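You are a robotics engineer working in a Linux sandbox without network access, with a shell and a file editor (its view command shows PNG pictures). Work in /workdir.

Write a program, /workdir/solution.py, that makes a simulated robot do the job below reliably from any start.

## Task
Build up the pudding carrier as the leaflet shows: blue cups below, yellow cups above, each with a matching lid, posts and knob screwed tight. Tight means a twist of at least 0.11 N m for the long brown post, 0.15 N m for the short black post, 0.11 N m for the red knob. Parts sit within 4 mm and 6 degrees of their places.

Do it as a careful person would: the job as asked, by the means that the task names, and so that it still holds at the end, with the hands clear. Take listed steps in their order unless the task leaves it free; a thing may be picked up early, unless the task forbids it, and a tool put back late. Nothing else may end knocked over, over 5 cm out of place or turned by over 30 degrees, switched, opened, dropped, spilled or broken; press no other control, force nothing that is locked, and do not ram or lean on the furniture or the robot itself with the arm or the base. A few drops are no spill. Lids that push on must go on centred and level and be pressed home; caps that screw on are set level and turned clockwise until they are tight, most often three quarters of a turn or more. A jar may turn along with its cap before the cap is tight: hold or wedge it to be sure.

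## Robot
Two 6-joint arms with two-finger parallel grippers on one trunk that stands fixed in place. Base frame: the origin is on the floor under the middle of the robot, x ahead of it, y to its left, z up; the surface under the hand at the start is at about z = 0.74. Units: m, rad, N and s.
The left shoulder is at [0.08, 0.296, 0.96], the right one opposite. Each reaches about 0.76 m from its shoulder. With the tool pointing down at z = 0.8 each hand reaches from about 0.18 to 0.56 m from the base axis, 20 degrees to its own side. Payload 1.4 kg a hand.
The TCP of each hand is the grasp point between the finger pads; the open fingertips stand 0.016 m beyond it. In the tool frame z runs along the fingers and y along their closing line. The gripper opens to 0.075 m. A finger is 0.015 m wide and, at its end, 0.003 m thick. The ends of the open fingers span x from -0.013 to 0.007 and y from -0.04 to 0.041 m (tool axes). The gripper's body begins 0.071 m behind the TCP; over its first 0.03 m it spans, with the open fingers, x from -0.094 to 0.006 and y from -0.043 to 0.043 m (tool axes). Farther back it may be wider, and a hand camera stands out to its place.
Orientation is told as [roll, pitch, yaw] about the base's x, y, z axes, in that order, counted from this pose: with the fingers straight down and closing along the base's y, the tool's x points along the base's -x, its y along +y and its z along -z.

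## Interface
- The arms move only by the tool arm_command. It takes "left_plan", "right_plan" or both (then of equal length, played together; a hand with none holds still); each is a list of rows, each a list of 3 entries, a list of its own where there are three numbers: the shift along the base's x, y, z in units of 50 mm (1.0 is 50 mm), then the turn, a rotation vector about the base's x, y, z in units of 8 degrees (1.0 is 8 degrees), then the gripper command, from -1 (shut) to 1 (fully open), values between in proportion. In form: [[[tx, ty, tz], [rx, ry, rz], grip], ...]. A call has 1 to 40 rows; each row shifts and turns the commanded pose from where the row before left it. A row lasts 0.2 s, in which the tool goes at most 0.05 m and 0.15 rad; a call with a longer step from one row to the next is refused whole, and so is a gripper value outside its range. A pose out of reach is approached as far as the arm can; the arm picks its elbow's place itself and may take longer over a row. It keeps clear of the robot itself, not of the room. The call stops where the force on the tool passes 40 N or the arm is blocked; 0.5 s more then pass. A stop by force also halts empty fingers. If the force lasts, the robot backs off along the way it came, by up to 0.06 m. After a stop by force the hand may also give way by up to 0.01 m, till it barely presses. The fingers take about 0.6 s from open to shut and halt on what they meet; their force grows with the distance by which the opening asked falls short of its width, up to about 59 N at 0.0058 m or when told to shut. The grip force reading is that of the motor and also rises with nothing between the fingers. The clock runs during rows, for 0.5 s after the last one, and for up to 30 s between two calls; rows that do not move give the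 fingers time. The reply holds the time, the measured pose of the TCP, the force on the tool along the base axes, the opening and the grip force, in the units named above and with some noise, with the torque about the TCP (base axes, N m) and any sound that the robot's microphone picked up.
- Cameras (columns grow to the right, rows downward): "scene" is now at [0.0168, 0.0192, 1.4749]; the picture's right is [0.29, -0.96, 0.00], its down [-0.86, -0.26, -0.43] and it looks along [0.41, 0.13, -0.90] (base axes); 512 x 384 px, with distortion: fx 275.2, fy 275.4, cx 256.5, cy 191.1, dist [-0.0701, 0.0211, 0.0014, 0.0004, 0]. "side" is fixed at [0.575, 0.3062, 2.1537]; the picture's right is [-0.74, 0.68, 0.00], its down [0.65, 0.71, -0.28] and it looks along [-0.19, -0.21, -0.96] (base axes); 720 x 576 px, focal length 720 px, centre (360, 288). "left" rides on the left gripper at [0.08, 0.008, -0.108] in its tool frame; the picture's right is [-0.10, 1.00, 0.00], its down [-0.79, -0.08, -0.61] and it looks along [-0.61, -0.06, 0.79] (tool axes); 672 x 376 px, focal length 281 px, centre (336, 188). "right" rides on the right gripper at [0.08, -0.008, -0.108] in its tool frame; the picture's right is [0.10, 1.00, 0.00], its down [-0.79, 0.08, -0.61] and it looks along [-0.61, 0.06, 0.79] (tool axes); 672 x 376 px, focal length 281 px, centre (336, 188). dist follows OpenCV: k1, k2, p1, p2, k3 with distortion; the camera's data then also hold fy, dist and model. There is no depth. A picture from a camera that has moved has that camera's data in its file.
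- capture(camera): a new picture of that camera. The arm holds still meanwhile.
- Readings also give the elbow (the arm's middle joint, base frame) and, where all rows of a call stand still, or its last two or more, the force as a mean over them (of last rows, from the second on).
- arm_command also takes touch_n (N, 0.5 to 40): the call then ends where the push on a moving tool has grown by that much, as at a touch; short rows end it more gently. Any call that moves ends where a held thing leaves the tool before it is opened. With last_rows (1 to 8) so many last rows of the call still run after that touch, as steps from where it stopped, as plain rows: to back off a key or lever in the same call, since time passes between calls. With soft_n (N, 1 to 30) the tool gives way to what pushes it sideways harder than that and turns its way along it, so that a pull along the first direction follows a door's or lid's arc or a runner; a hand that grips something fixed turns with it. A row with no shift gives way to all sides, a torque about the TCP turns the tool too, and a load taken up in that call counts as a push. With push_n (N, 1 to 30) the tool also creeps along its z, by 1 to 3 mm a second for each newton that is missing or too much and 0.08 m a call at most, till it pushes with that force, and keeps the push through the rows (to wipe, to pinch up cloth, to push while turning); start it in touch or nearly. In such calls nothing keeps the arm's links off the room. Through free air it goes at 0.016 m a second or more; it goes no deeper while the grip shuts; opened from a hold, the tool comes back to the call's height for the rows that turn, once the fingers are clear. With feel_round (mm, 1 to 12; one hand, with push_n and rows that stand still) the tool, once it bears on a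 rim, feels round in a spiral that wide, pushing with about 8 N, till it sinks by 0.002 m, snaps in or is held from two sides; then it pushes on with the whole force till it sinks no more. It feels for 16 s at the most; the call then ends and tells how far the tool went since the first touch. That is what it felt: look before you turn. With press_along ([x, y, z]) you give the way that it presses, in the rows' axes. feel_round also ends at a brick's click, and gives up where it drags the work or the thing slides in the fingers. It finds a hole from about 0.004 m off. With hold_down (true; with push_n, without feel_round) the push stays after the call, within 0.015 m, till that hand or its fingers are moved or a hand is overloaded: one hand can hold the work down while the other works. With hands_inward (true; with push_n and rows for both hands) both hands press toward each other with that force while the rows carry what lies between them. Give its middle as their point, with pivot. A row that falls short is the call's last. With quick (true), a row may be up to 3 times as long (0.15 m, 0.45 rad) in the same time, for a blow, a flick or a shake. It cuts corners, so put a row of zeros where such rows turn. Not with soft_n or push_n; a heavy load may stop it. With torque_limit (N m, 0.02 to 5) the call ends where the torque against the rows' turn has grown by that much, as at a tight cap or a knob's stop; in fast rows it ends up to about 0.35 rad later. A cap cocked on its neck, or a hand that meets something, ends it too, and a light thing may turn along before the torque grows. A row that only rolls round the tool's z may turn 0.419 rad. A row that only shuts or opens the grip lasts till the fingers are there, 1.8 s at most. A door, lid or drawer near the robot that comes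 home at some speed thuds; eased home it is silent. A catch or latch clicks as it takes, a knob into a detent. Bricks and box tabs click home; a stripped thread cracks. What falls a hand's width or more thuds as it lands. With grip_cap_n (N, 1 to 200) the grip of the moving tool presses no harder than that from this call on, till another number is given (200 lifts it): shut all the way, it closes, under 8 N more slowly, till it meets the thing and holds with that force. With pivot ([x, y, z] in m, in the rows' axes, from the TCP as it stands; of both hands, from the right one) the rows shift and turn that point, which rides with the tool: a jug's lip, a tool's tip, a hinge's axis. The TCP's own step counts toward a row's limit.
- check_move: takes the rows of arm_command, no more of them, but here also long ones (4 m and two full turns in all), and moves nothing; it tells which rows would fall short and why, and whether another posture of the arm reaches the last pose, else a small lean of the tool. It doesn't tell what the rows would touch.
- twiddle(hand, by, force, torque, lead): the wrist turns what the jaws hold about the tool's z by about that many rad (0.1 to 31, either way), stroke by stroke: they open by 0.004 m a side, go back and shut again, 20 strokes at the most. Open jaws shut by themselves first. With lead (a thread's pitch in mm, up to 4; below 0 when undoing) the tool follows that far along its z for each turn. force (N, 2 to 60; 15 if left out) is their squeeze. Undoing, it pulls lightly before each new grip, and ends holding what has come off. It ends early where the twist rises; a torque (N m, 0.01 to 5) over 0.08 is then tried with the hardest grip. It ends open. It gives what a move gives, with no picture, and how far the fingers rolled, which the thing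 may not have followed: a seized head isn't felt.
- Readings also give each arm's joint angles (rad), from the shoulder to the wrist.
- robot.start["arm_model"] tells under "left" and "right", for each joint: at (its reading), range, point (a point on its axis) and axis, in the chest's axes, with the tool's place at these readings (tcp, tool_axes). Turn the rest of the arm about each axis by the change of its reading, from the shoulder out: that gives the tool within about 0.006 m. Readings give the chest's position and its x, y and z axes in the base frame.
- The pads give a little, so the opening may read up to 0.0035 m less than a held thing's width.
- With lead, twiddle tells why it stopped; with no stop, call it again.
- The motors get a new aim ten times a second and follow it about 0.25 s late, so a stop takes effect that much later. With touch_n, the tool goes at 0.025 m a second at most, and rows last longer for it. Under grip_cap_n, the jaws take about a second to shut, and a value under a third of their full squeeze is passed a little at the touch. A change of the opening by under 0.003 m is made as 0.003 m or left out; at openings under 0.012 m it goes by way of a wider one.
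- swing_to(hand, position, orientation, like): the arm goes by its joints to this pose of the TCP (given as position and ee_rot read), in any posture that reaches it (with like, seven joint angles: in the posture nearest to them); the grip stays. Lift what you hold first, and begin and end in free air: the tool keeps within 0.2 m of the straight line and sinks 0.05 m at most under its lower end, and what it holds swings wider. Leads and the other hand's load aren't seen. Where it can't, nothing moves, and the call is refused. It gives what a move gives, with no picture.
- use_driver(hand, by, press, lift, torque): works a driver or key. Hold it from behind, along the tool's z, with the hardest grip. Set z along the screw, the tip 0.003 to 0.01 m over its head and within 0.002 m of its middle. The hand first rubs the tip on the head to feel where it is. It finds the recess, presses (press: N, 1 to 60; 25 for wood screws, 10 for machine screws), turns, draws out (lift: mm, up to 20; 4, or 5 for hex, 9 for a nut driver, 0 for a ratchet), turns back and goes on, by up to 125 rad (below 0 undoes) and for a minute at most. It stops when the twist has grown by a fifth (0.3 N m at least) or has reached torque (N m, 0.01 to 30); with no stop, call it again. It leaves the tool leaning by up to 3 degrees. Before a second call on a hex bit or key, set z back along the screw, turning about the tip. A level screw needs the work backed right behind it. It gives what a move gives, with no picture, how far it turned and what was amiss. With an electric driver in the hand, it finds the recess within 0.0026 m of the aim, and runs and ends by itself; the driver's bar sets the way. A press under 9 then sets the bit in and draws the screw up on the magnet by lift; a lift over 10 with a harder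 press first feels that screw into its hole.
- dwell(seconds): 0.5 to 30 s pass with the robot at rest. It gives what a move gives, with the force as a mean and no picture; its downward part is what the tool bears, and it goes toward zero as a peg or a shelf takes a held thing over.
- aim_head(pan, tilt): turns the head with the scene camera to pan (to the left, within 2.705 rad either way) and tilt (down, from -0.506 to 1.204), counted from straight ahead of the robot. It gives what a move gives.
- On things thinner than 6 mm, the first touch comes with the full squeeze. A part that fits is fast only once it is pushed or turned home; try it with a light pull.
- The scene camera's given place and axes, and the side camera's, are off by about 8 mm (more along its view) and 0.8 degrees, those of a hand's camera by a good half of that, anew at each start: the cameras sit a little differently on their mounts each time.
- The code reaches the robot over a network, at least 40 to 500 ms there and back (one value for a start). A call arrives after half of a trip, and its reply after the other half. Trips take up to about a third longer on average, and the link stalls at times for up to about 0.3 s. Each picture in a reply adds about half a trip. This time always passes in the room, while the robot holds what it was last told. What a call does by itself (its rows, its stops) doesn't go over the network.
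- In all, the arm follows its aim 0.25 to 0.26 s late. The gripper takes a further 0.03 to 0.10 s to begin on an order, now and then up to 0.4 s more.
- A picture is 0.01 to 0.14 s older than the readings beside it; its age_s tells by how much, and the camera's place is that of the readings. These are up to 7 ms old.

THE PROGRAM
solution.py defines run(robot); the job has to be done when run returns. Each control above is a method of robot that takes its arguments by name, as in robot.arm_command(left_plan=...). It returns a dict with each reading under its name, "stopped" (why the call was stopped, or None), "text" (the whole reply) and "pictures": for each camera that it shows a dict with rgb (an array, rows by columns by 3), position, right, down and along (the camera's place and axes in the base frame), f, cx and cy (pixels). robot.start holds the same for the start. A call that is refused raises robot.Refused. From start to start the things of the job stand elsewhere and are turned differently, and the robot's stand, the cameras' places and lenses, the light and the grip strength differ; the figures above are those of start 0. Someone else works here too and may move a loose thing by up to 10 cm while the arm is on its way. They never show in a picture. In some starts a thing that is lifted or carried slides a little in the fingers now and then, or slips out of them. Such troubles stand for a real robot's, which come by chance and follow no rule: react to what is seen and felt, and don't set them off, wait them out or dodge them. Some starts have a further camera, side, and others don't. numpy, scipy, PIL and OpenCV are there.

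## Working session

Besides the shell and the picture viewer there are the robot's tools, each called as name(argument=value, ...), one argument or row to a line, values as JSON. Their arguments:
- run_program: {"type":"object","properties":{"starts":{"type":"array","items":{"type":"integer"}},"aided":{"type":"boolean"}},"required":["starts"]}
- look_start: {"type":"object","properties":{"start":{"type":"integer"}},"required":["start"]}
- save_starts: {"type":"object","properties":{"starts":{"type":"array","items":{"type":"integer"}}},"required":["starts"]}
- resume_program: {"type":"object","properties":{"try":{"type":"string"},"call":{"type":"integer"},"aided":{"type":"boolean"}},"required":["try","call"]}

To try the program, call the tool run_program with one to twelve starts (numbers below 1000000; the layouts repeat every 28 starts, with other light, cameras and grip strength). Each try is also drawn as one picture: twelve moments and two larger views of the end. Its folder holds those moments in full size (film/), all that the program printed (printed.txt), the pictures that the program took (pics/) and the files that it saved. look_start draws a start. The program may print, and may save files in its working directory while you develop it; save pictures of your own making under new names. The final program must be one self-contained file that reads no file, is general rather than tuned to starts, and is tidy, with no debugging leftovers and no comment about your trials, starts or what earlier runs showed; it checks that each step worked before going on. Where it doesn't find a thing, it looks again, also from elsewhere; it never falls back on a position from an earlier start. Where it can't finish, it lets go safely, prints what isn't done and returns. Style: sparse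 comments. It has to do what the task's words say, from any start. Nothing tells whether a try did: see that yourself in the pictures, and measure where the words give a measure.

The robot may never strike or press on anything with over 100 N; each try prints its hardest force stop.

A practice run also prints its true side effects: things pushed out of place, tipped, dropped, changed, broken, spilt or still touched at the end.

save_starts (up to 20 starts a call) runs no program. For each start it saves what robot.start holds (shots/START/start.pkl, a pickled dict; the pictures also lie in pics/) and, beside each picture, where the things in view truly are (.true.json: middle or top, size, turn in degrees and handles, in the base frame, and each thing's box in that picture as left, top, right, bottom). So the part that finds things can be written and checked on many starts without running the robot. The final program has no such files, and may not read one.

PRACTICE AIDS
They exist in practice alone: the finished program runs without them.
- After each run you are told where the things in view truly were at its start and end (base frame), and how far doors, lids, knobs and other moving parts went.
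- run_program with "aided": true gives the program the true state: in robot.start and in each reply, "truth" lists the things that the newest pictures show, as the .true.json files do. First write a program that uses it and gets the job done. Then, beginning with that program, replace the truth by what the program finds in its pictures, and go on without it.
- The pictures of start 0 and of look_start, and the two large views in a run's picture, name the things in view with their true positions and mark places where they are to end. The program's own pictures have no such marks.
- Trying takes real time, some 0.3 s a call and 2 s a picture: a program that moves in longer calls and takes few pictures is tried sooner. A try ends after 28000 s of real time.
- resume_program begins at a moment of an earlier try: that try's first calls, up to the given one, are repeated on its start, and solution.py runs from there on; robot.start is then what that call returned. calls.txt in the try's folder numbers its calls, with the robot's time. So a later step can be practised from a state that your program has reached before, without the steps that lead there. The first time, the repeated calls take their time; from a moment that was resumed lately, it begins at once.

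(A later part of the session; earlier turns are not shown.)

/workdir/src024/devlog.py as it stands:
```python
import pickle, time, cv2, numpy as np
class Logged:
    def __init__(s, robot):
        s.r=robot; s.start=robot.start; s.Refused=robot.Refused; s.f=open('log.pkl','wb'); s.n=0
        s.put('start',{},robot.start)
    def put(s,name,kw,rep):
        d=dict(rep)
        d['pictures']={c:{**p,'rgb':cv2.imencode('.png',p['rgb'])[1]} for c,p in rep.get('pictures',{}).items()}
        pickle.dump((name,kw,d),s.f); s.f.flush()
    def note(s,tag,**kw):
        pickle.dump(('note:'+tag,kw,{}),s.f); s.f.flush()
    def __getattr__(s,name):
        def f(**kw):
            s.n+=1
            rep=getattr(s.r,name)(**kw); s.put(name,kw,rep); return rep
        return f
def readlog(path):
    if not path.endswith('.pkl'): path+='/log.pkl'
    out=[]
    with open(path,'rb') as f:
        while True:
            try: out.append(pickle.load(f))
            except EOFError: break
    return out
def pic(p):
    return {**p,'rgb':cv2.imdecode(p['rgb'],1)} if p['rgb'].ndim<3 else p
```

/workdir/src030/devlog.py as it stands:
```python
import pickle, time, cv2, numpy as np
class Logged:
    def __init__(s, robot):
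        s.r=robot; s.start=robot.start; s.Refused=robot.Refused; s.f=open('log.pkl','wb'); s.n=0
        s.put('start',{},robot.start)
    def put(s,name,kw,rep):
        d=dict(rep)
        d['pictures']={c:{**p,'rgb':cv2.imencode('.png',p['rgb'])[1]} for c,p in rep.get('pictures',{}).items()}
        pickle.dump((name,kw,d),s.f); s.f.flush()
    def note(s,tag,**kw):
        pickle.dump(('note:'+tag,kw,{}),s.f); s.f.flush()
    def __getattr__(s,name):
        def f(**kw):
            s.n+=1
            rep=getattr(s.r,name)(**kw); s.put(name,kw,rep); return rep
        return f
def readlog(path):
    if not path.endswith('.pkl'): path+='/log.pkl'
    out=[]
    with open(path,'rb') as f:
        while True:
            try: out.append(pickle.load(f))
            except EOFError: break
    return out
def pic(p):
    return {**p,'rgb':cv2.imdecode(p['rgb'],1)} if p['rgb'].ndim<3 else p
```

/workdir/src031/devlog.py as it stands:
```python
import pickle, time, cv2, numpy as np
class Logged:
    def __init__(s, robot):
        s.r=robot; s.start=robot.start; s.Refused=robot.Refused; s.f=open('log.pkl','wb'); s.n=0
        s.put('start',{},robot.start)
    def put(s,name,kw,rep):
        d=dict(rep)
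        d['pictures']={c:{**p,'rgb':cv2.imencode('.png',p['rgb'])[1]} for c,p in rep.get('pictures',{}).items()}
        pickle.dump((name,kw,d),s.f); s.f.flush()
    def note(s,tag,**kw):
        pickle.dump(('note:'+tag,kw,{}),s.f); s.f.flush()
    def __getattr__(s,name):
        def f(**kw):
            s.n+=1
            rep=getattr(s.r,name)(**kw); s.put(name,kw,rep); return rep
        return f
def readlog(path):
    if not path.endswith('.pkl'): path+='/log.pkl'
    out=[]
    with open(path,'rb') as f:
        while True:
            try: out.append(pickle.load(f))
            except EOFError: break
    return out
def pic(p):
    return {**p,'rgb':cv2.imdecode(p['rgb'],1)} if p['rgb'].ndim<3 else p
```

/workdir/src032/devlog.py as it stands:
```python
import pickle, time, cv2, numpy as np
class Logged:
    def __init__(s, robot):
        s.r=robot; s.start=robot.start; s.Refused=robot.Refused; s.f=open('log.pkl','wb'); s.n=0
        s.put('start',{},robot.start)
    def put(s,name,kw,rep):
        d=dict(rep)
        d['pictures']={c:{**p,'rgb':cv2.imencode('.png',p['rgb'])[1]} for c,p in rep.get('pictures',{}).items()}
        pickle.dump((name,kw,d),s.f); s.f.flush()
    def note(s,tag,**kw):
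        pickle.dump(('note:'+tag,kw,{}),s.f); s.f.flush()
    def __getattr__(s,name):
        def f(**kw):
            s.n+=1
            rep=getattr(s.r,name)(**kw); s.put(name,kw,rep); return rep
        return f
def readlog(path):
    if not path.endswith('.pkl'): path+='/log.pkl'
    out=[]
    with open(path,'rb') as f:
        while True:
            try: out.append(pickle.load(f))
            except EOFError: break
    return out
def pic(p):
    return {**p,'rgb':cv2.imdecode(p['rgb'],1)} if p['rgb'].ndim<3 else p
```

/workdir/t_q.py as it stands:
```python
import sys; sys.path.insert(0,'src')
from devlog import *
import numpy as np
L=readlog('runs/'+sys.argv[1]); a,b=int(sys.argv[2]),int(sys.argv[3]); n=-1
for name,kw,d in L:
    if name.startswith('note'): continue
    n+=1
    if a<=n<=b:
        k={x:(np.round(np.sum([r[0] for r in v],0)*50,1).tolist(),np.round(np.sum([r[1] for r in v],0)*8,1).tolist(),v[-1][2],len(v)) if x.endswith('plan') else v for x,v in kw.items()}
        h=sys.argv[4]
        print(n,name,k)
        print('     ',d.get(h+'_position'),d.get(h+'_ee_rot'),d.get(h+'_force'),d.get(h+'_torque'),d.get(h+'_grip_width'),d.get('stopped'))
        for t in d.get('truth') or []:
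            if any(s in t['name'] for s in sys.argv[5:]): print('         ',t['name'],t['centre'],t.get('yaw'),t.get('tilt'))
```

```bash
cd /workdir && cat src/plan.py
```

```text
from move import *
from scipy.sparse.csgraph import dijkstra

TURNS = np.arange(24) * 15 * DEGREE
SLANTS = np.arange(-150, 161, 10) * DEGREE
# Where the middle of the held band lies on the pad (tool x, z), and what such a shallow grip costs.
PAD_SPOTS = np.array([(-2, 0, 1), (-1, 0, 6), (0.5, 0, 10), (3.5, 0, 11), (1.5, 0, 12.5)]) / 1000
PAD_COSTS = np.array([0, 0.15, 0.5, 0.8, 0.9])
PLAY, STAND_OFF, SHORT_STAND_OFF, LIFT = 0.009, 0.055, 0.04, 0.035
COLUMN_RADIUS = 0.056
REGRASP_COST, AWKWARD_COST, FLOP_COST, FAILURE_COST, NEARNESS_COST = 4.0, 2.5, 2.0, 0.7, 50
PAPER_CELL, PAPER_CORNER = 0.005, np.array([0.0, -0.8])


def shortage(value, least, plenty):
    """A cost that is 0 from plenty on, 1 at least and endless below."""
    return np.where(value < least, np.inf, np.clip((plenty - value) / (plenty - least), 0, 1) ** 2)


def opening_for(width, play=PLAY):
    return np.minimum(width + 2 * play, MAX_OPENING)


def hand_centres(T, width):
    return apply(T, HAND_BALLS[:, :3] + HAND_BALLS[:, 4:] * np.reshape(width, np.shape(width) + (1, 1)) / 2 * [0, 1, 0])


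def finger_room(shape, holds, width, opening):
    """The least gap between a thing and the hand that comes up to it and nearly shuts on it."""
    stages = (holds, width + 0.006), (holds, opening), (backed(holds, 0.012), opening)
    return np.min([(shape.distance(hand_centres(T, w)) - HAND_BALLS[:, 3]).min(1) for T, w in stages], 0)


class Grips:
    """Ways to hold a kind of thing: tool poses in its frame, by class and by turn about its axis."""

    def __init__(self, poses, widths, openings, costs):
        self.poses, self.widths, self.openings, self.costs = map(np.array, (poses, widths, openings, costs))

    @classmethod
    def usual(cls, kind):
        low, high, width = kind.bands[0]
        rows = []
        for slant in SLANTS:
            found = 0
            for spot, cost in zip(PAD_SPOTS, PAD_COSTS):
                T = tool_pose((0, 0, (low + high) / 2), TURNS, slant) @ pose(None, -spot)
                fits = finger_room(kind.shape, T, width, opening_for(width)) > 0.001
                if fits.any() and (found < 3 or abs(slant) > 135 * DEGREE):
                    found += fits.all()
                    rows.append((T, width, opening_for(width), np.where(fits, cost + 0.5 * (slant < -0.05), np.inf)))
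        return cls(*zip(*rows))


class Leg:
    """One carry: a hand takes a thing by the tool pose hold in the thing's frame and leaves it in the pose end."""

    def __init__(self, cost, hand=None, grips=None, index=None, end=None):
        self.cost, self.hand, self.end = cost, hand, end
        if np.isfinite(cost):
            self.hold, self.width, self.opening = grips.poses[index], grips.widths[index[0]], grips.openings[index[0]]

    def __lt__(self, other):
        return self.cost < other.cost

    def __bool__(self):
        return bool(np.isfinite(self.cost))

    @classmethod
    def best(cls, kind, grips, taking, leaving, end=None, rest=0.0):
        """The cheapest leg, from each hand's costs of taking and of leaving; it may be left turned as its symmetry allows."""
        legs, turns = [], kind.folds or len(TURNS)
        for hand, cost in taking.items():
            cost = cost + np.tile(leaving[hand].reshape(len(cost), turns, -1).min(1), turns)
            legs.append(cls(cost.min() + rest, hand, grips, np.unravel_index(cost.argmin(), cost.shape), end))
        return min(legs)


class Planner:
    def __init__(self, world):
        self.world, self.paper, self.imagined, self.slack, self.failures = world, np.ones((2, 2)), None, 0.0, []
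        self.grips = {name: Grips.usual(kind) for name, kind in KINDS.items() if len(kind.bands)}
        self.skins = {name: kind.shape.skin(0.007 if kind.folds else 0.005) for name, kind in KINDS.items()}
        self.parked = {hand: ik(hand, tool_pose((0.26, 0.36 * side, 1.01)))[0] for hand, side in SIDE.items()}

    def map_paper(self, view):
        """Maps the leaflets that stand behind the board, from a picture taken from above."""
        x, y = np.mgrid[0:1.2:PAPER_CELL, PAPER_CORNER[1]:0.8:PAPER_CELL]
        X = apply(inv(view.camera.pose), np.stack([x, y, TABLE + 0 * x], -1))
        white, uv = view.planes[WHITE] * self.world.unexplained(view, WHITE), view.lens.pixels(X)
        paper = (sample(white, uv) > 0.5) & view.lens.inside(uv) & (x > self.world.board[1, 0] + 0.015)
        paper = cv2.morphologyEx(cv2.morphologyEx(paper.astype(np.uint8), cv2.MORPH_OPEN, np.ones((3, 3))), cv2.MORPH_CLOSE, np.ones((15, 15)))
        self.paper = cv2.distanceTransform(1 - paper, cv2.DIST_L2, 5) * PAPER_CELL

    def balls(self, hand, q, width):
        arm = self.world.arms[hand]
        T, (links, radii) = arm.tools(q), link_balls(hand, q + arm.error)
        return np.concatenate([hand_centres(T, width), apply(arm.placement, links)], -2), np.r_[HAND_BALLS[:, 3], radii], T

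    @property
    def obstacles(self):
        return [t for t in self.imagined or self.world.things if not t.held]

    @contextlib.contextmanager
    def imagining(self, things, slack=0.0):
        """Plans for other things than stand there now, with all gaps taken as wider by slack."""
        before = self.imagined, self.slack
        self.imagined, self.slack = things or self.imagined, self.slack + slack
        try:
            yield
        finally:
            self.imagined, self.slack = before

    def held_by(self, hand):
        return next((t for t in self.world.things if t.parent is self.world.arms[hand]), None)

    def room_distance(self, X, skip=()):
        """The distance from points to the furniture and to the things that aren't in a hand."""
        cell = np.clip((X[..., :2] - PAPER_CORNER) / PAPER_CELL, 0, np.array(self.paper.shape) - 1).astype(int)
        d = np.minimum.reduce([X[..., 2] - TABLE, box_distance(X, *self.world.board), self.world.home[1] + 0.6 - X[..., 1],
                               self.paper[cell[..., 0], cell[..., 1]] - 0.012 + np.maximum(X[..., 2] - 1.1, 0)])
        for thing in self.obstacles:
            if thing not in skip:
                near = ((X - thing.middle) ** 2).sum(-1) < (thing.shape.reach + 0.07) ** 2
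                d[near] = np.minimum(d[near], thing.shape.distance(apply(inv(thing.pose), X[near])))
        return d

    def clearance(self, hand, q, width, skip=(), loaded=False, alone=False):
        """The least gap round an arm at readings q (n, 6); alone takes the other arm as parked."""
        X, radii, T = self.balls(hand, q, width)
        held = self.held_by(hand) if loaded else None
        if held:
            skin = apply(held.T, self.skins[held.kind.name])
            X, radii = np.concatenate([X, apply(T, skin)], 1), np.r_[radii, np.zeros(len(skin))]
        gap = np.minimum(self.room_distance(X, skip), box_distance(X, *self.world.stand) - 0.001) - radii
        other = other_than(hand)
        arm = self.world.arms[other]
        Y, sizes, _ = self.balls(other, self.parked[other] if alone else arm.q, arm.width)
        Y, sizes = Y[sizes > 0.004], sizes[sizes > 0.004] + 0.04
        if self.held_by(other) and not alone:
            skin = apply(self.held_by(other).pose, self.skins[self.held_by(other).kind.name][::3])
            Y, sizes = np.r_[Y, skin], np.r_[sizes, np.full(len(skin), 0.005)]
        near = box_distance(X, Y.min(0), Y.max(0)) < 0.18
        if near.any():
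            gap[near] = np.minimum(gap[near], (cdist(X[near], Y) - sizes).min(1) - np.broadcast_to(radii, near.shape)[near])
        return np.minimum(gap.min(1) + self.slack, self.own_gap(hand, q, width) - 0.004 + self.slack / 2)

    @staticmethod
    def own_gap(hand, q, width):
        """The least gap from a hand to its own arm and to the stand, as the robot reckons it from its readings."""
        points, _, T = chain(hand, q)
        X = hand_centres(T, width)
        root, shoulder, elbow = (points[:, None, k] for k in range(3))
        along = np.clip(((X - shoulder) * (elbow - shoulder)).sum(-1, keepdims=True) / UPPER_ARM ** 2, 0, 1)
        upper_arm = np.linalg.norm(X - shoulder - along * (elbow - shoulder), axis=-1) - LINK_RADII[0]
        column = box_distance(X, root - 0.1 * UP, root + 0.06 * UP) - COLUMN_RADIUS
        return (np.minimum.reduce([box_distance(X, *STAND), upper_arm, column]) - HAND_BALLS[:, 3]).min(1)

    def ease(self, hand, T):
        """Readings for tool poses and the cost of their nearness to the arm's limits."""
        q, room = self.world.arms[hand].joints(T)
        return q, 1.5 * shortage(room, 0.03, 0.25) + 2 * shortage(bend_of(q), 0.2, 0.7)

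    def raised(self, hand, q, height, slope=0.0):
        """Readings that have the hand that much higher, drawn in toward the shoulder as far as it has to be."""
        arm = self.world.arms[hand]
        return drawn_in(arm.joints(shifted(arm.tools(q), (slope * height, 0, height)))[0], np.minimum(bend_of(q) + 2 * height, 0.5))

    def slope(self, thing, T):
        """How far ahead a thing at the pose T has to go for each step up, to get out from under the stand."""
        X = apply(T, self.skins[thing.kind.name])
        return 1.2 * max(self.world.stand[1, 0] + 0.014 - X[:, 0].min(), 0) / LIFT * (np.abs(X[:, 1]).min() < STAND[1, 1] + 0.01)

    def lifting(self, hand, height):
        """The path that takes a hand straight up, as nearly as it can."""
        held = self.held_by(hand)
        slope = self.slope(held, held.pose) if held else 0.0
        return within_limits([self.raised(hand, self.world.arms[hand].q, z, slope) for z in np.linspace(0, height, 8)], 0.02)

    def misgivings(self, tools):
        """The cost of gripping again much as a hand did where it missed or lost a thing."""
        apart = [((tools - T)[..., :3, :] / (0.6, 0.6, 0.6, 0.04)) ** 2 for T in self.failures]
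        return FAILURE_COST * sum(np.exp(-squares.sum((-2, -1))) for squares in apart)

    def grip_costs(self, hand, thing, T, grips):
        """The cost of each class and turn of grip on a thing at the pose T, for taking it or leaving it there."""
        tools = T @ grips.poses
        (q, ease), (near, _), (far, far_ease) = (self.ease(hand, backed(tools, d)) for d in (0, 0.02, STAND_OFF))
        above = self.raised(hand, q, LIFT, self.slope(thing, T))
        cost = ease + 0.3 * far_ease + 0.5 * shortage(room_of(above), 0.03, 0.25) + 0.6 * (1 + tools[..., 2, 2]) + grips.costs / 2
        cost += self.misgivings(tools)
        shut, wide = (np.broadcast_to(w[:, None], cost.shape) for w in (grips.widths, grips.openings))
        for at, widths, least, plenty in ((q, wide, 0.0012, 0.006), (q, shut, 0.0012, 0.005), (near, wide, 0.003, 0.012),
                                          (far, wide, 0.006, 0.02), (above, shut, 0.003, 0.015)):
            ok = np.isfinite(cost)
            if ok.any():
                cost[ok] += shortage(self.clearance(hand, at[ok], widths[ok], [thing], alone=True), least, plenty)
        return cost

    def awkward_grip(self, hand, thing, band):
        """Searches freely for a grip on a thing that none of the usual ones reaches; gives its cost and the grip."""
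        arm, (low, high, width) = self.world.arms[hand], band
        lower, upper = np.array([(low, -np.pi, -np.pi, -0.15, -0.006, 0, 0.004, -1), (high, np.pi, np.pi, 0.15, 0.004, 0.0125, PLAY, 1)])
        random, cyclic = np.random.default_rng(self.world.clock), upper == np.pi
        X, best = random.uniform(lower, upper, (30000, 8)), (np.inf, None)
        for scale in (0.1, 0.06, 0.04, 0.025, 0.015, 0):
            height, turn, slant, skew, x, z, play, bias = X.T
            x, opening = np.maximum(x, 0.9 * z - 0.0115), opening_for(width, play)
            holds = tool_pose(np.outer(height, UP), turn, slant) @ pose(rot(2, skew)) @ pose(None, -np.c_[x, bias * (play - 0.004), z])
            q, room = arm.joints(thing.pose @ holds)
            far, far_room = arm.joints(backed(thing.pose @ holds, STAND_OFF))
            lack = np.maximum(0.05 - np.minimum(room, far_room), 0) + np.maximum(0.2 - bend_of(q), 0) / 10
            lack += np.maximum(arm.tools(q)[:, 2, 2] + 0.35, 0)
            lack += np.maximum(np.abs(np.arccos(np.cos(slant))[:, None] - thing.kind.releases).min(1) - 50 * DEGREE, 0)
            keep = np.argsort(lack)[:1000]
            X, holds, q, far, opening, lack = (a[keep] for a in (X, holds, q, far, opening, lack))
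            gaps = [self.clearance(hand, at, w, [thing], alone=True) - least for at, w, least in (
                (q, opening, 0), (far, opening, 0.005), (self.raised(hand, q, LIFT, self.slope(thing, thing.pose)), opening, 0.003))]
            gap = np.min([*gaps, finger_room(thing.shape, holds, width, opening) - 0.001], 0)
            cost = (100 * lack + 600 * np.maximum(0.002 - gap, 0) + 100 * np.maximum(0.005 - gaps[0], 0) + 3 * np.maximum(0.45 - bend_of(q), 0)
                    + 20 * X[:, 3] ** 2 + (X[:, 5] / 0.012) ** 2 + 120 * (PLAY - X[:, 6]) + 0.3 * X[:, 7] ** 2
                    + self.misgivings(thing.pose @ holds))
            order = np.argsort(cost)[:30]
            k = order[0]
            if lack[k] < 0.003 and gap[k] > -0.002 and cost[k] < best[0]:
                best = cost[k], Grips([pose(rot(2, TURNS)) @ holds[k]], [width], [opening[k]], [0 * TURNS])
            self.why = np.r_[X[k, :4] * (1000, 57.3, 57.3, 57.3), X[k, 4:7] * 1000, X[k, 7]], cost[k], lack[k], bend_of(q[k]), np.array([g[k] for g in gaps] + [gap[k]]) * 1000, 180 - tilt_of(thing.pose @ holds[k]) / DEGREE  #dev
            X = np.repeat(X[order], 25, 0)
            X = X + scale * (upper - lower) * np.where(cyclic, 0.25, 2) * random.normal(size=X.shape)
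            X = np.where(cyclic, X, np.clip(X, lower, upper))
        return best

    def spots(self, thing):
        """Free places on the board to put a thing down for a new grip."""
        low, high = self.world.board
        X = np.mgrid[max(low[0] + 0.04, 0.27):high[0] - 0.04:0.01, low[1] + 0.05:high[1] - 0.05:0.01].reshape(2, -1).T
        others = [t for t in self.obstacles if t is not thing]
        free = np.min([cdist(X, apply(t.pose, self.skins[t.kind.name][::5])[:, :2]).min(1) for t in others], 0)
        value, out = np.minimum(free, 0.085) - 0.12 * np.maximum(X[:, 0] - 0.4, 0), []
        for y in (0.22, 0, -0.22):
            best = (value - 0.12 * np.abs(X[:, 1] - y)).argmax()
            if free[best] > thing.shape.radius + 0.012 and not any(np.linalg.norm(X[best] - p) < 0.05 for p in out):
                out.append(X[best])
        return out

    def resting_poses(self, thing, leans):
        shape, out = thing.shape, []
        for spot, lean in itertools.product(self.spots(thing), leans):
            for yaw in np.arange(8 if lean else 1) * np.pi / 4:
                R = rot(2, yaw) @ rot(1, lean)
                T = pose(R, np.r_[spot - (R @ shape.middle)[:2], BOARD - shape.lowest(lean)])
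                if self.room_distance(apply(T, self.skins[thing.kind.name]) + 0.008 * UP, [thing]).min() > 0.007:
                    out.append(T)
        return out

    def tables(self, thing, T, grips=None, hands=SIDE):
        return {hand: self.grip_costs(hand, thing, T, grips or self.grips[thing.kind.name]) for hand in hands}

    def taking_cost(self, thing):
        return min(cost.min() for cost in self.tables(thing, thing.pose).values())

    def route(self, thing, goal, later=None):
        """The first leg of the cheapest way to bring a thing to its goal, by new grips if need be.
        With later, the things as they will stand when its turn comes, it is only put aside till then."""
        kind, grips, taking = thing.kind, self.grips[thing.kind.name], self.tables(thing, thing.pose)
        with self.imagining(later):
            arriving = self.tables(thing, goal)
            best = Leg(np.inf) if later else Leg.best(kind, grips, taking, arriving, goal)
            stops = self.resting_poses(thing, kind.leans) if best.cost > REGRASP_COST + 2 else []
            tables = [self.tables(thing, T) for T in stops]
        if not stops:
            return best
        tolls = np.array([REGRASP_COST + (tilt_of(T) > 0.1) for T in stops])
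        hops = np.array([[Leg.best(kind, grips, a, b).cost for b in tables] for a in tables])
        rest = tolls + [Leg.best(kind, grips, a, arriving).cost for a in tables]
        for _ in range(2):
            rest = np.minimum(rest, tolls + (hops + rest).min(1))
        if tilt_of(thing.pose) > 0.3:
            for T in self.resting_poses(thing, kind.flops[kind.flops < tilt_of(thing.pose) + 0.1]):
                nearest = np.argmin([np.linalg.norm((T - stop)[:2, 3]) for stop in stops])
                stops, tables, rest = stops + [T], tables + [self.tables(thing, T)], np.append(rest, rest[nearest] + FLOP_COST)
        best = min(best, *(Leg.best(kind, grips, taking, *way) for way in zip(tables, stops, rest)))
        if min(cost.min() for cost in taking.values()) > AWKWARD_COST + 1 or not best:
            for hand, band in itertools.product(SIDE, kind.bands):
                cost, odd = self.awkward_grip(hand, thing, band)
                if odd:
                    taking = {hand: np.where(TURNS == 0, cost + AWKWARD_COST, np.inf)[None]}
                    best = min(best, *(Leg.best(kind, odd, taking, self.tables(thing, T, odd, [hand]), T, more) for T, more in zip(stops, rest)))
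        return best

    def leaving(self, hand, thing, goal, hover):
        """The best turn of a held thing's goal pose, for setting it down from hover above and drawing back."""
        arm = self.world.arms[hand]
        count = thing.kind.folds or 72
        goals = goal @ pose(rot(2, np.arange(count) * 2 * np.pi / count))
        tools = goals @ inv(thing.T)
        cost = np.zeros(count)
        wide = opening_for(arm.width)
        for T, width, least, plenty in ((tools, wide, 0.0005, 0.008), (tools, arm.width, 0.0005, 0.008),
                                        (shifted(tools, hover * UP), arm.width, 0.003, 0.015), (backed(tools, 0.04), wide, 0.003, 0.015)):
            q, ease = self.ease(hand, T)
            cost += ease / 2 + shortage(self.clearance(hand, q, width, [thing], alone=True), least, plenty)
        cost += 0.3 * np.abs(q[:, 4:]).sum(1)
        return goals[cost.argmin()] if np.isfinite(cost.min()) else None

    def strokes(self, thing, height, width, hands=SIDE):
        """The best way to turn an upright thing: a hand, a tool pose and how far it may swing clockwise from there."""
        angles, best = np.arange(72) * -5 * DEGREE, (0,)
        middle = apply(thing.pose, (0, 0, height))
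        for hand, slant in itertools.product(hands, np.arange(0, 56, 5) * DEGREE):
            T = swung(tool_pose(middle, 0, slant) @ pose(None, -PAD_SPOTS[1]), middle, angles)
            (q, room), (far, far_room) = (self.world.arms[hand].joints(backed(T, d)) for d in (0, SHORT_STAND_OFF))
            ok = (room > 0.1) & (bend_of(q) > 0.4) & (far_room > 0.04) & (bend_of(far) > 0.25)
            if ok.any():
                ok[ok] = self.clearance(hand, q[ok], width + 0.014, [thing], alone=True) > 0.008
            for first in np.flatnonzero(ok & ~np.roll(ok, 1)):
                span = min(np.roll(ok, -first).argmin() - 1, 30) * 5 * DEGREE
                start = first + (np.roll(ok, -first).argmin() - 1 - round(span / DEGREE / 5)) // 2
                best = max(best, (span - 1.5 * slant, hand, T[start % 72], span), key=lambda way: way[0])
        return best[1:]

    def shortfall(self, hand, q, width, ends, gaps):
        """How far readings fall short of keeping 2 cm from everything, or of gaining on the gaps at the ends of a way."""
        away = cdist(fk(hand, q)[:, :3, 3], fk(hand, ends)[:, :3, 3]) + 0.1 * cdist(q, ends, "chebyshev")
        gap = self.clearance(hand, q, width, loaded=True)
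        wanted, needed = (np.minimum(most, (gaps + gain * away).min(1) - 0.002) for most, gain in ((0.02, 0.15), (0.008, 0.03)))
        return np.where(gap < needed, np.inf, np.maximum(wanted - gap, 0))

    def joined(self, hand, a, b):
        """Readings from a to b, along the tool's straight line if the arm can."""
        arm = self.world.arms[hand]
        A, B = arm.tools(a), arm.tools(b)
        count = int(np.linalg.norm((B - A)[:3, 3]) / 0.012 + np.abs(b - a).max() / 0.08) + 2
        q, room = arm.joints(line(A, B, count))
        if room.min() > min(room[0], room[-1], 0.04) - 0.01 and np.abs(np.diff(q, axis=0)).max() < 0.2:
            return q
        return np.linspace(a, b, count)

    def waypoints(self, hand, goal):
        """Readings to go by, the start and the goal first, and the upright stack that each is in (-1 for none)."""
        arm, held = self.world.arms[hand], self.held_by(hand)
        end, (back, room) = arm.tools(goal), arm.joints(backed(arm.tool, 0.05))
        levels = end[2, 3] + 0.03 * np.arange(-10, 12)
        levels = levels[(levels > min(arm.tool[2, 3], end[2, 3]) - 0.015) & (levels < max(arm.tool[2, 3], end[2, 3]) + 0.2)]
        feet = [arm.q, goal, back if room > 0.02 else arm.q]
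        stops = list(enumerate(feet))
        for stack, foot in enumerate(feet):
            stops += [(stack, within_limits(self.raised(hand, foot, z), 0.08)) for z in levels - arm.tools(foot)[2, 3] if z > 0.01]
        if held:
            middle, shoulder = apply(end @ held.T, held.shape.middle), arm.root.T[:3, 3]
            for stack, R in enumerate(rot(2, TURNS[::2]), len(feet)):
                spot = self.world.home + R[:, 0] * (BASE.radius + held.shape.radius + 0.035)
                turn = np.arctan2(*(spot - shoulder)[1::-1]) - np.arctan2(*(middle - shoulder)[1::-1])
                T = shifted(swung(end, middle, turn), (spot - middle) * (1, 1, 0))
                column = (arm.joints(shifted(T, z * UP)) for z in levels - T[2, 3])
                stops += [(stack, q) for q, room in column if room > 0.08 and bend_of(q) > 0.3]
        spare = np.random.default_rng(self.world.clock).normal(0, 0.3, (30, 6)) + (arm.q + goal + self.parked[hand]) / 3
        stops += [(-1, q) for q in np.clip([self.parked[hand], *spare], Q_LOW + 0.3, Q_HIGH - 0.1)]
        return map(np.array, zip(*stops))

    def transit(self, hand, goal, width):
        """Paths, to be played one after the other, that bring the arm to the readings goal; or None. A load is kept low."""
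        (stack, q), held = self.waypoints(hand, goal), self.held_by(hand)
        ends = q[:2], self.clearance(hand, q[:2], width, loaded=True)
        short, T = self.shortfall(hand, q, width, *ends), self.world.arms[hand].tools(q)
        X, free = T[:, :3, 3], np.logical_or.outer(stack < 0, stack < 0)
        length = cdist(X, X) + 0.1 * cdist(q, q, "chebyshev")
        if held:
            fall, lean = np.maximum(apply(T @ held.T, held.shape.hull)[..., 2].min(1) - BOARD, 0), tilt_of(T @ held.T)
            length = length * (1 + np.add.outer(fall, fall) / 0.08) + np.abs(lean[:, None] - lean[:2]).min(1)
        length += 0.03 + 0.15 * free
        linked = free | np.equal.outer(stack, stack) | (cdist(X[:, 2:], X[:, 2:]) < 0.016)
        linked[:3, :3] = True
        cost = np.where(linked, length + NEARNESS_COST * np.maximum.outer(short, short), np.inf)
        paths, checked = {}, np.zeros(cost.shape, bool)
        while True:
            total, before = dijkstra(cost if len(paths) < 200 else np.where(checked, cost, np.inf), indices=0, return_predecessors=True)
            if np.isinf(total[1]):
                return None
            links = [(before[1], 1)]
            while links[0][0]:
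                links.insert(0, (before[links[0][0]], links[0][0]))
            if all(checked[link] for link in links):
                return [paths[link] for link in links]
            for a, b in (link for link in links if not checked[link]):
                paths[a, b], checked[a, b] = self.joined(hand, q[a], q[b]), True
                cost[a, b] = length[a, b] + NEARNESS_COST * self.shortfall(hand, paths[a, b], width, *ends).max()

    def viewpoints(self, hand, point, distances, dislike=None, skip=()):
        """Readings from which the hand's camera has a clear view of a point, best first; dislike rates the lines of sight."""
        arm = self.world.arms[hand]
        yaw, tilt, far = box(TURNS, np.arange(-50, 75, 10) * DEGREE, distances).T
        T = tool_pose((0, 0, 0), yaw, tilt)
        sight = T[:, :3, :3] @ (-np.sin(0.37), 0, np.cos(0.37))
        T = shifted(T, point - sight * far[:, None] - T[:, :3, :3] @ arm.camera.T[:3, 3])
        q, cost = self.ease(hand, T)
        cost = cost + 0.3 * np.abs(q - arm.q).sum(1) + 4 * far + (0 if dislike is None else dislike(sight))
        order = [i for i in np.argsort(cost)[:250] if np.isfinite(cost[i])]
        if not order:
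            return []
        q, cost, sight, far = q[order], cost[order], sight[order], far[order]
        cost += shortage(self.clearance(hand, q, MAX_OPENING, loaded=True), 0.015, 0.035)
        rays = point - sight[:, None] * (0.02 + np.linspace(0, 1, 14) * (far[:, None] - 0.02))[..., None]
        other = other_than(hand)
        Y, sizes, _ = self.balls(other, self.world.arms[other].q, self.world.arms[other].width)
        hidden = np.minimum((cdist(rays.reshape(-1, 3), Y) - sizes).min(1).reshape(rays.shape[:2]), self.room_distance(rays, skip))
        cost += 2 * shortage(np.minimum(hidden, box_distance(rays, *self.world.stand)).min(1), 0.001, 0.012)
        return [q[i] for i in np.argsort(cost) if np.isfinite(cost[i])]
```

```bash
cd /workdir && cut -c1-240 runs/032_start321/dev.txt | head -90
```

```text
85|168 checkpoint 
85|168 stage short post [ 0.61  -0.212  0.765]
85|168 take short post right [ 0.61  -0.212  0.765] cost 8.39 tilt 92.00 tool 38.00 [0.356 0.082 0.768]
92|209   closed 20.80 left [-1.552 -0.675  0.167]
94|210   in hand True 0.83 [  41.3   -0.1  -25.8    5.2 -873.2   -7.7] [0.6 0.5 1.  9.5 6.3 3.6]
96|216   in hand True 0.85 [  41.3   -0.1  -25.8    4.  -874.8   -8.3] [0.5 0.5 0.8 7.3 4.5 3.6]
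98|218   in hand True 0.84 [  41.3   -0.1  -25.8    4.  -875.1   -8.3] [0.5 0.5 0.7 6.3 3.7 3.6]
99|220   down [ 0.952 -0.336 -1.099]
103|224 take long post right [0.662 0.067 0.766] cost 8.24 tilt 74.77 tool 51.64 [0.403 0.029 0.754]
106|244 SETBACK the long post has gone from its place
142|304 take long post right [0.662 0.067 0.766] cost 8.08 tilt 75.42 tool 52.59 [0.403 0.029 0.754]
146|329 SETBACK the long post has gone from its place
154|355 take blue cup left [0.603 0.1   0.775] cost 4.39 tilt 0.31 tool 30.28 [0.403 0.029 0.754]
163|399   closed 53.80 left [-1.057 -0.068 -0.406]
165|400   in hand True 0.73 [   13.7     1.     26.2  -336.  -2589.8   123.1] [ 1.   0.6  0.6 10.4  6.5  7.8]
167|405   in hand True 0.74 [   13.7     0.7    26.3  -337.7 -2586.4   116.6] [0.9 0.5 0.5 7.5 4.8 7.8]
169|407   in hand True 0.72 [   13.8     0.6    26.3  -338.3 -2586.    114.7] [0.8 0.5 0.5 6.3 4.1 7.8]
170|409   down [ 0.568 -0.52  -0.121]
174|413 SETBACK the long post can't be gripped where it lies
185|433 take long post right [0.685 0.05  0.751] cost 12.78 tilt 109.51 tool 60.88 [ 0.66  -0.228  0.768]
189|456 SETBACK the long post has gone from its place
324|678 SETBACK no long post is to be seen
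330|687 take long post left [0.662 0.074 0.766] cost 6.02 tilt 73.53 tool 43.60 [0.433 0.189 0.754]
333|695 SETBACK the long post has gone from its place
406|812 take long post left [0.67  0.061 0.759] cost 9.71 tilt 92.09 tool 46.34 [0.433 0.137 0.768]
409|832 SETBACK the long post has gone from its place
536|1036 SETBACK no long post is to be seen
```

```bash
cd /workdir && ls runs/032_start321/o | tr '\n' ' ' | cut -c1-900; python t_q.py 032_start321 103 106 right "long" "blue pudding" | cut -c1-200 | head -40; cat m.py
```

```text
0004.jpg 0006.jpg 0008.jpg 0010.jpg 0012.jpg 0014.jpg 0016.jpg 0018.jpg 0020.jpg 0022.jpg 0024.jpg 0027.jpg 0029.jpg 0031.jpg 0033.jpg 0035.jpg 0037.jpg 0039.jpg 0041.jpg 0043.jpg 0046.jpg 0048.jpg 0050.jpg 0052.jpg 0054.jpg 0056.jpg 0058.jpg 0060.jpg 0062.jpg 0064.jpg 0066.jpg 0068.jpg 0070.jpg 0072.jpg 0075.jpg 0077.jpg 0079.jpg 0081.jpg 0083.jpg 0085.jpg 0088.jpg 0090.jpg 0094.jpg 0096.jpg 0098.jpg 0103.jpg 0106.jpg 0108.jpg 0110.jpg 0112.jpg 0116.jpg 0118.jpg 0120.jpg 0122.jpg 0124.jpg 0126.jpg 0128.jpg 0130.jpg 0132.jpg 0134.jpg 0136.jpg 0138.jpg 0140.jpg 0142.jpg 0146.jpg 0148.jpg 0150.jpg 0152.jpg 0154.jpg 0158.jpg 0160.jpg 0165.jpg 0167.jpg 0169.jpg 0174.jpg 0177.jpg 0179.jpg 0181.jpg 0183.jpg 0185.jpg 0189.jpg 0192.jpg 0194.jpg 0196.jpg 0200.jpg 0202.jpg 0204.jpg 0206.jpg 0208.jpg 0210.jpg 0212.jpg 0214.jpg 0216.jpg 0218.jpg 0220.jpg 0222.jpg 0224.jpg 0226.jpg 0228.jpg 0230.jpg 
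103 capture {'camera': 'right'}
      None None None None None None
          blue pudding cup [0.609, 0.1, 0.775] -90.0 0
          blue pudding cup [0.529, 0.203, 0.775] -91.0 0
          blue pudding cup [0.42, -0.182, 0.775] 1.0 0
          long brown post [0.668, 0.067, 0.767] 22.0 75
104 arm_command {'right_plan': ([236.0, -65.1, -6.2], [22.9, 2.5, -31.4], 0.034666666666666845, 12)}
      [0.6153, 0.0384, 0.8228] [0.532, -0.799, -0.106] [-0.7, 1.0, 1.6] [-0.08, 0.03, -0.03] 0.0388 None
          blue pudding cup [0.609, 0.1, 0.775] -90.0 0
          blue pudding cup [0.529, 0.203, 0.775] -91.0 0
          blue pudding cup [0.42, -0.182, 0.775] 1.0 0
          long brown post [0.668, 0.067, 0.767] 22.0 75
105 arm_command {'right_plan': ([0.0, 0.0, 0.0], [0.0, 0.0, 0.0], -0.015061697512160577, 1)}
      [0.6144, 0.038, 0.8211] [0.532, -0.798, -0.105] [1.1, -0.4, 1.5] [-0.06, -0.02, -0.02] 0.0357 None
          blue pudding cup [0.609, 0.1, 0.775] -90.0 0
          blue pudding cup [0.529, 0.203, 0.775] -91.0 0
          blue pudding cup [0.42, -0.182, 0.775] 1.0 0
          long brown post [0.668, 0.067, 0.767] 22.0 75
106 capture {'camera': 'right'}
      None None None None None None
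          blue pudding cup [0.609, 0.1, 0.775] -90.0 0
          blue pudding cup [0.529, 0.203, 0.775] -91.0 0
          blue pudding cup [0.42, -0.182, 0.775] 1.0 0
          long brown post [0.668, 0.067, 0.767] 22.0 75
import sys,cv2,numpy as np
# m.py run cols scale n n n ... -> v/m.png montage of overlays
run,cols,sc=sys.argv[1],int(sys.argv[2]),float(sys.argv[3]); ims=[]
for n in sys.argv[4:]:
    r=run
    if ':' in n: r,n=n.split(':')
    im=cv2.imread('runs/%s/o/%04d.jpg'%(r,int(n))); im=cv2.resize(im,(int(672*sc),int(376*sc)),interpolation=cv2.INTER_AREA if sc<1 else cv2.INTER_CUBIC); cv2.putText(im,n,(4,16),0,.55,(255,255,255),2); ims.append(im)
while len(ims)%cols: ims.append(0*ims[0])
cv2.imwrite('v/m.png',np.vstack([np.hstack(ims[i:i+cols]) for i in range(0,len(ims),cols)]))
```

```bash
cd /workdir && cat src/world.py | sed -n 1,330p
```

```text
from see import *

STAND = np.array([(-0.2, -0.43, 0.8), (0.162, 0.43, 0.865)])
BOARD_FROM_BASE = np.array([(-0.181, -0.381, -0.05), (0.141, 0.381, 0)])
WORK_AREA = np.array([(0.12, -0.64, 0.72), (0.82, 0.64, 0.93)])
WOOD = np.array([113, 82, 50], np.float32)
DEGREE = np.pi / 180
NUMERIC_ERRORS = cv2.error, np.linalg.LinAlgError, ValueError

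# How a joint's true angle differs from its reading (mrad, mean and spread): an offset, sag per N m,
# backlash by the last direction, wind-up per 10 mrad of lag, and a part that drifts as the arm moves.
BEND_MEAN = np.array([[0, 0, 0, -20, 0, 0], [0, 0.8, 0, 5.5, 10, 0], [-1, -0.1, -0.2, -0.3, -0.7, -0.5],
                      [-3, -0.4, -0.2, -0.1, -1, -0.3], [0] * 6]) / 1000
BEND_SPREAD = np.array([[20, 20, 20, 45, 30, 30], [0, 1.2, 1.5, 5, 6, 3], [1] * 6, [2, 1, 1, 1, 1, 1], [1, 1, 1, 1.5, 1.5, 1.5]]) / 1000


def spread_of(shift, turn):
    return np.diag(np.r_[np.ones(3) * shift, np.ones(3) * turn] ** 2)


def tilt_of(T):
    return np.arccos(np.clip(T[..., 2, 2], -1, 1))


class Node:
    """An estimated pose T, in the room or riding on a parent, with six slots in the filter's state."""

    def __init__(self, T, slot, parent=None):
        self.T, self.slot, self.parent = T, slot, parent

    @property
    def pose(self):
        return self.T if self.parent is None else self.parent.pose @ self.T

    def twists(self, size):
        J = np.zeros((6, size)) if self.parent is None else self.parent.twists(size)
        J[:, self.slot] = adjoint(self.pose)
        return J


class Thing(Node):
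    def __init__(self, kind, T, slot):
        super().__init__(T, slot)
        self.kind, self.shape = kind, kind.shape
        self.sightings, self.misses, self.seen_at, self.settled, self.fit = 0, 0, -1, False, None
        self.taken_from, self.held_width = None, None

    @property
    def placed(self):
        return isinstance(self.parent, Thing)

    @property
    def held(self):
        return isinstance(self.parent, ArmModel)

    @property
    def in_carrier(self):
        return self.placed or self.kind.name == "base"

    @property
    def loose(self):
        return not (self.in_carrier or self.held)

    @property
    def middle(self):
        return apply(self.pose, self.shape.middle)

    def covers(self, point):
        return self.shape.distance(apply(inv(self.pose), point)) < 0.004


class ArmModel:
    """Where an arm truly is, given its readings."""

    def __init__(self, hand, world):
        self.hand, self.bend, self.slot = hand, BEND_MEAN.copy(), world.allot(np.diag(BEND_SPREAD.ravel() ** 2))
        self.shoulder = pose(None, (0.06, 0.3 * SIDE[hand], SHOULDER_Z))
        self.root = Node(self.shoulder, world.allot(spread_of(0.006, 0.009)))
        self.camera = Node(camera_mount(hand), world.allot(spread_of([0.003, 0.003, 0.006], 0.006)), self)
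        self.q, self.way, self.lag, self.width = None, np.zeros(6), np.zeros(6), 0.075

    @property
    def placement(self):
        return self.root.T @ inv(self.shoulder)

    @property
    def pose(self):
        return self.tool

    def joints(self, T):
        """The readings at which the tool truly has the poses T, and the room to the joints' limits."""
        return ik(self.hand, inv(self.placement) @ T, self.error)

    def tools(self, q):
        return self.placement @ fk(self.hand, q + self.error)

    @contextlib.contextmanager
    def posed(self, q):
        """Takes the arm as being at other readings for a while."""
        now, self.q = self.q, q
        try:
            self.refresh()
            yield
        finally:
            self.q = now
            self.refresh()

    def refresh(self):
        self.load = np.array([np.ones(6), gravity_torques(self.hand, self.q), self.way, 100 * np.clip(self.lag, -0.02, 0.02), np.ones(6)])
        self.error = (self.bend * self.load).sum(0)
        points, axes, T = chain(self.hand, self.q + self.error)
        self.points, self.axes, self.tool = apply(self.placement, points), axes @ self.root.T[:3, :3].T, self.placement @ T

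    def twists(self, size):
        J = self.root.twists(size)
        J[:, self.slot] = np.tile(np.c_[np.cross(self.points, self.axes), self.axes].T, len(self.load)) * self.load.ravel()
        return J

    def blocks(self):
        ends = apply(self.placement, link_ends(self.hand, self.q + self.error))
        links = [(Block(rod(a, b, r + 0.008)), np.eye(4)) for a, b, r in zip(ends, ends[1:], LINK_RADII)]
        return hand_blocks(self.tool, self.width), links


class World:
    """One Kalman filter over the arms' errors, the cameras' mounts and the poses of all things."""

    def __init__(self):
        self.P, self.things, self.spare, self.lenses, self.wood, self.clock = np.zeros((0, 0)), [], [], {}, {}, 0
        self.arms = {hand: ArmModel(hand, self) for hand in SIDE}
        self.head, self.head_given = Node(np.eye(4), self.allot(spread_of(0.008, 0.012))), np.eye(4)
        self.stand, self.home, self.slab = STAND.copy(), np.r_[WORK_AREA.mean(0)[:2], BOARD], None

    @property
    def board(self):
        return self.home + BOARD_FROM_BASE

    def find_board(self):
        """The base stands at its place on the board at first."""
        for base in self.of("base"):
            self.home = np.r_[base.pose[:2, 3], BOARD]
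            self.slab = Slab(*self.board)

    def allot(self, spread):
        if self.spare:
            slot = self.spare.pop()
            self.P[slot], self.P[:, slot] = 0, 0
        else:
            slot = slice(len(self.P), len(self.P) + len(spread))
            self.P = np.pad(self.P, (0, len(spread)))
        self.P[slot, slot] = spread
        return slot

    def of(self, name):
        return [t for t in self.things if t.kind.name == name]

    def forget(self, thing):
        self.things.remove(thing)
        self.spare.append(thing.slot)

    def loosen(self, node, shift, turn):
        self.P[node.slot, node.slot] += spread_of(shift, turn)

    def spread(self, node, frame=None):
        """The covariance of a node's pose in its own axes, relative to another node or to the room."""
        A = self.relative(node, frame)
        return A @ self.P @ A.T

    def relative(self, node, frame):
        J = node.twists(len(self.P)) - (0 if frame is None else frame.twists(len(self.P)))
        return adjoint(inv(node.pose)) @ J

    def hand_over(self, thing, parent):
        """Lets a thing ride on an arm or on another thing, or with None stand in the room."""
        T, F = thing.pose, np.eye(len(self.P))
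        F[thing.slot] = self.relative(thing, parent)
        self.P = F @ self.P @ F.T
        thing.parent, thing.T, thing.settled = parent, T if parent is None else inv(parent.pose) @ T, False

    def move_arm(self, hand, q, lag, width):
        arm = self.arms[hand]
        if arm.q is not None:
            step = q - arm.q
            arm.way = np.clip(arm.way + np.sign(step) * np.maximum(np.abs(step) - 0.002, 0) / 0.002, -1, 1)
            keep = np.exp(-np.linalg.norm(step) / 0.6 - np.minimum(np.abs(step), 0.02) * 2)
            drift = slice(arm.slot.stop - 6, arm.slot.stop)
            arm.bend[-1] *= keep
            self.P[drift] *= keep[:, None]
            self.P[:, drift] *= keep
            self.P[drift, drift] += np.diag((1 - keep ** 2) * BEND_SPREAD[-1] ** 2)
        arm.q, arm.lag, arm.width = q, lag, width
        arm.refresh()

    def shift(self, dx):
        for arm in self.arms.values():
            arm.bend += dx[arm.slot].reshape(arm.bend.shape)
        for node in [self.head, *self.things, *(n for arm in self.arms.values() for n in (arm.root, arm.camera))]:
            node.T = nudged(node.T, dx[node.slot])
        for arm in self.arms.values():
            arm.refresh()

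    def measure(self, node, frame, T, H, g=0, noise=0):
        """Takes in that node has the pose T in frame, with information H, pull g and an added covariance."""
        total = np.zeros(len(self.P))
        for _ in range(3):
            A = self.relative(node, frame)
            gain = self.P @ A.T @ np.linalg.inv(np.eye(6) + H @ (A @ self.P @ A.T + noise))
            expected = node.pose if frame is None else inv(frame.pose) @ node.pose
            step = gain @ (g + H @ (between(expected, T) + A @ total)) - total
            self.shift(step)
            total += step
            if np.abs(step).max() < 0.004:
                break
        self.P -= gain @ H @ A @ self.P
        self.P = (self.P + self.P.T) / 2

    def pin(self, node, frame, T, spreads):
        """Takes in that node is at T in frame, as far as the six spreads tell; its turn about its own axis stays."""
        now = node.pose if frame is None else inv(frame.pose) @ node.pose
        turn = inv(T) @ now
        self.measure(node, frame, T @ pose(rot(2, np.arctan2(turn[1, 0], turn[0, 0]))), np.diag(np.power(spreads, -2.0)))

    def settle(self, thing, leans=(0, np.pi)):
        """A thing that nearly rests on the board or the table, with its axis at nearly one of some leans, does so exactly."""
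        T, spread = thing.pose, self.spread(thing)
        lean = min(leans, key=lambda lean: abs(lean - tilt_of(T)))
        level = min(np.array([BOARD, TABLE]) - thing.shape.lowest(lean), key=lambda z: abs(z - T[2, 3]))
        sure = T[2, :3] @ spread[:3, :3] @ T[2, :3] < 0.003 ** 2 and np.diag(spread)[3:5].max() < (4 * DEGREE) ** 2
        if sure and abs(tilt_of(T) - lean) < 5 * DEGREE and abs(T[2, 3] - level) < 0.0035:
            R, H = exp_rot(unit(np.cross(UP, T[:3, 2])) * (lean - tilt_of(T))) @ T[:3, :3], np.zeros((6, 6))
            tipping = null_space([UP, R[2]], 0.01)
            H[:3, :3], H[3:, 3:] = np.outer(R[2], R[2]) / 0.0006 ** 2, tipping @ tipping.T / 0.006 ** 2
            self.measure(thing, None, pose(R, (*T[:2, 3], level)), H)
            thing.settled = True

    def balanced(self, name, rgb, camera):
        """A picture without its camera's colour cast, going by how the board's wood has looked to that camera so far."""
        (low, high), lens = self.board, self.lenses[name]
        X = apply(inv(camera.pose), box(*np.linspace(low[:2] + 0.02, high[:2] - 0.02, 24).T, [BOARD]))
        colours = sample(rgb, lens.pixels(X))[lens.inside(lens.pixels(X)) & (X[:, 2] > 0.05)]
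        wooden = (np.abs(np.diff(np.log((colours + 8) / (WOOD + 8)))).max(1) < 0.2) & (colours[:, 0] > 35)
        self.wood[name] = np.r_[self.wood.get(name, np.tile(WOOD, (10, 1))), colours[wooden]][:6000]
        gain = WOOD / np.median(self.wood[name], 0)
        return np.minimum(rgb * gain, 255 * gain.min())

    def open_view(self, name, picture):
        if name not in self.lenses:
            self.lenses[name] = Lens(picture)
        if name not in SIDE:
            step = inv(self.head_given) @ given_camera(picture)
            self.head.T, self.head_given = self.head.T @ step, given_camera(picture)
            turn = np.linalg.norm(log_rot(step[:3, :3]))
            self.loosen(self.head, 0.0003 + 0.005 * min(turn, 1), 0.0005 + 0.008 * min(turn, 1))
        camera = self.arms[name].camera if name in SIDE else self.head
        view = View(self.balanced(name, picture["rgb"].astype(np.float32), camera), self.lenses[name], camera)
        if name in SIDE and np.trace(self.P[camera.slot, camera.slot][:3, :3]) > 0.002 ** 2:
            self.find_mount(view, self.arms[name])
        back = inv(camera.pose)
        view.add_cover([(Block(box(*self.stand.T)), back)], 4)
        for hand, arm in self.arms.items():
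            own, links = ([(block, back @ T) for block, T in blocks] for blocks in arm.blocks())
            if hand == name:
                view.add_cover(own[:len(FINGER_BLOCKS) + 2], 2)
            else:
                view.add_cover(own + links, 3)
        return view

    def find_mount(self, view, arm):
        """Measures how a camera sits on its hand from the outline of the fingers."""
        prior = inv(arm.camera.T)
        edges = view.finger_edges(arm.width, prior)
        shifts = box(*(np.arange(-n, n + 1, 2) for n in (10, 10, 16))) / 1000
        uv, dark = view.lens.pixels(apply(prior, edges.X) + shifts[:, None]), cv2.GaussianBlur(view.planes[DARK], (0, 0), 1.5)
        step = np.clip(sample(dark, uv - 3 * edges.normal) - sample(dark, uv + 3 * edges.normal), -0.4, 0.4)
        fingers = Node(np.eye(4), slice(0, 0), arm)
        fingers.twists = arm.twists
        fit = view.fit(lambda T: view.finger_edges(arm.width, T), prior, self.spread(fingers, arm.camera), (6, 4, 3, 2, 2),
                       shifted(prior, shifts[step.mean(1).argmax()]))
        if fit and fit.share > 0.5:
            self.measure(fingers, arm.camera, fit.T, fit.H / 4, fit.g / 4, spread_of(0.0005, 0.002))

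    def find_stand(self, view):
        """Measures where the grey top of the robot's stand ends, as the things are placed."""
        x, y = np.mgrid[-0.025:0.025:0.0005, -0.15:0.15:0.005]
        X = apply(inv(view.camera.pose), np.stack([STAND[1, 0] + x, y, STAND[1, 2] + 0 * x], -1))
        rgb = sample(cv2.GaussianBlur(view.rgb, (0, 0), 1), view.lens.pixels(X))
        rise = np.median(np.gradient(np.log((rgb[..., 0] + 8) / (rgb[..., 2] + 8)), axis=0), 1)
        first = (rise > 0.4 * rise.max()).argmax()
        self.stand[1, 0] = STAND[1, 0] + x[first + rise[first:first + 10].argmax(), 0]

    def others(self, view, thing, T):
        """What else may overlap with a thing at T in the picture, as (shape, pose in the camera's frame)."""
        back, middle = inv(view.camera.pose), apply(T, thing.shape.middle)
        beside = self.slab and box_distance(apply(view.camera.pose, middle) * (1, 1, 0) + TABLE * UP, *self.board) > 0.005
        out = [(self.slab, back)] if beside else []
        for other in self.things:
            there = apply(back, other.middle)
            apart = np.arccos(np.clip(unit(middle) @ unit(there), -1, 1))
            size = thing.shape.reach / np.linalg.norm(middle) + other.shape.reach / np.linalg.norm(there)
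            if other is not thing and apart < 1.3 * size + 0.05:
                out.append((other.shape, back @ other.pose))
        return out

    @staticmethod
    def view_noise(view, thing, T):
        """What a single view can't tell about a pose however many edges it shows, in the thing's own axes."""
        shape, blur = thing.shape, 0.003 if thing.parent is view.camera.parent is not None else 0.001
        middle = apply(T, shape.middle)
        far, sight = np.linalg.norm(middle), unit(middle) @ T[:3, :3]
        noise = spread_of(0.0001 + 0.0009 * far, 0.0007 * far / shape.reach + 0.001)
        noise[:3, :3] += np.outer(sight, sight) * (0.002 * far + blur * far ** 2 / shape.reach) ** 2
        lever = adjoint(pose(None, shape.middle))
        return lever @ noise @ lever.T

    def attempt(self, view, thing, prior, spread, start=None):
        """Fits a thing in a view from a prior pose in the camera's frame; the fit gets a score from 0 to 1."""
        shape, T = thing.shape, prior if start is None else start
        far = max(np.linalg.norm(apply(T, shape.middle)), 0.05)
        doubt = view.lens.f[0] / far * np.sqrt(np.trace(spread[:3, :3]) + shape.reach ** 2 * np.trace(spread[3:5, 3:5]))
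        size = view.lens.f[0] * shape.radius / far
        if start is None and doubt > 6:
            T = view.slide(shape, T, min(3 * doubt, 70))[0]
        spans = [s for s in (12, 8, 5, 3) if s <= max(3, min(3 * doubt, 0.3 * size + 2))] + [2, 2]
        others = self.others(view, thing, T)
        fit = view.fit(lambda T: view.edges(shape, T, others), prior, spread + self.view_noise(view, thing, T), spans, T)
        if fit:
            fit.likeness = 0.75 if thing.parent else view.likeness(thing.kind, fit.T, others)
            fit.score, fit.size = 0.65 * fit.share + 0.35 * fit.likeness, size
        return fit
```

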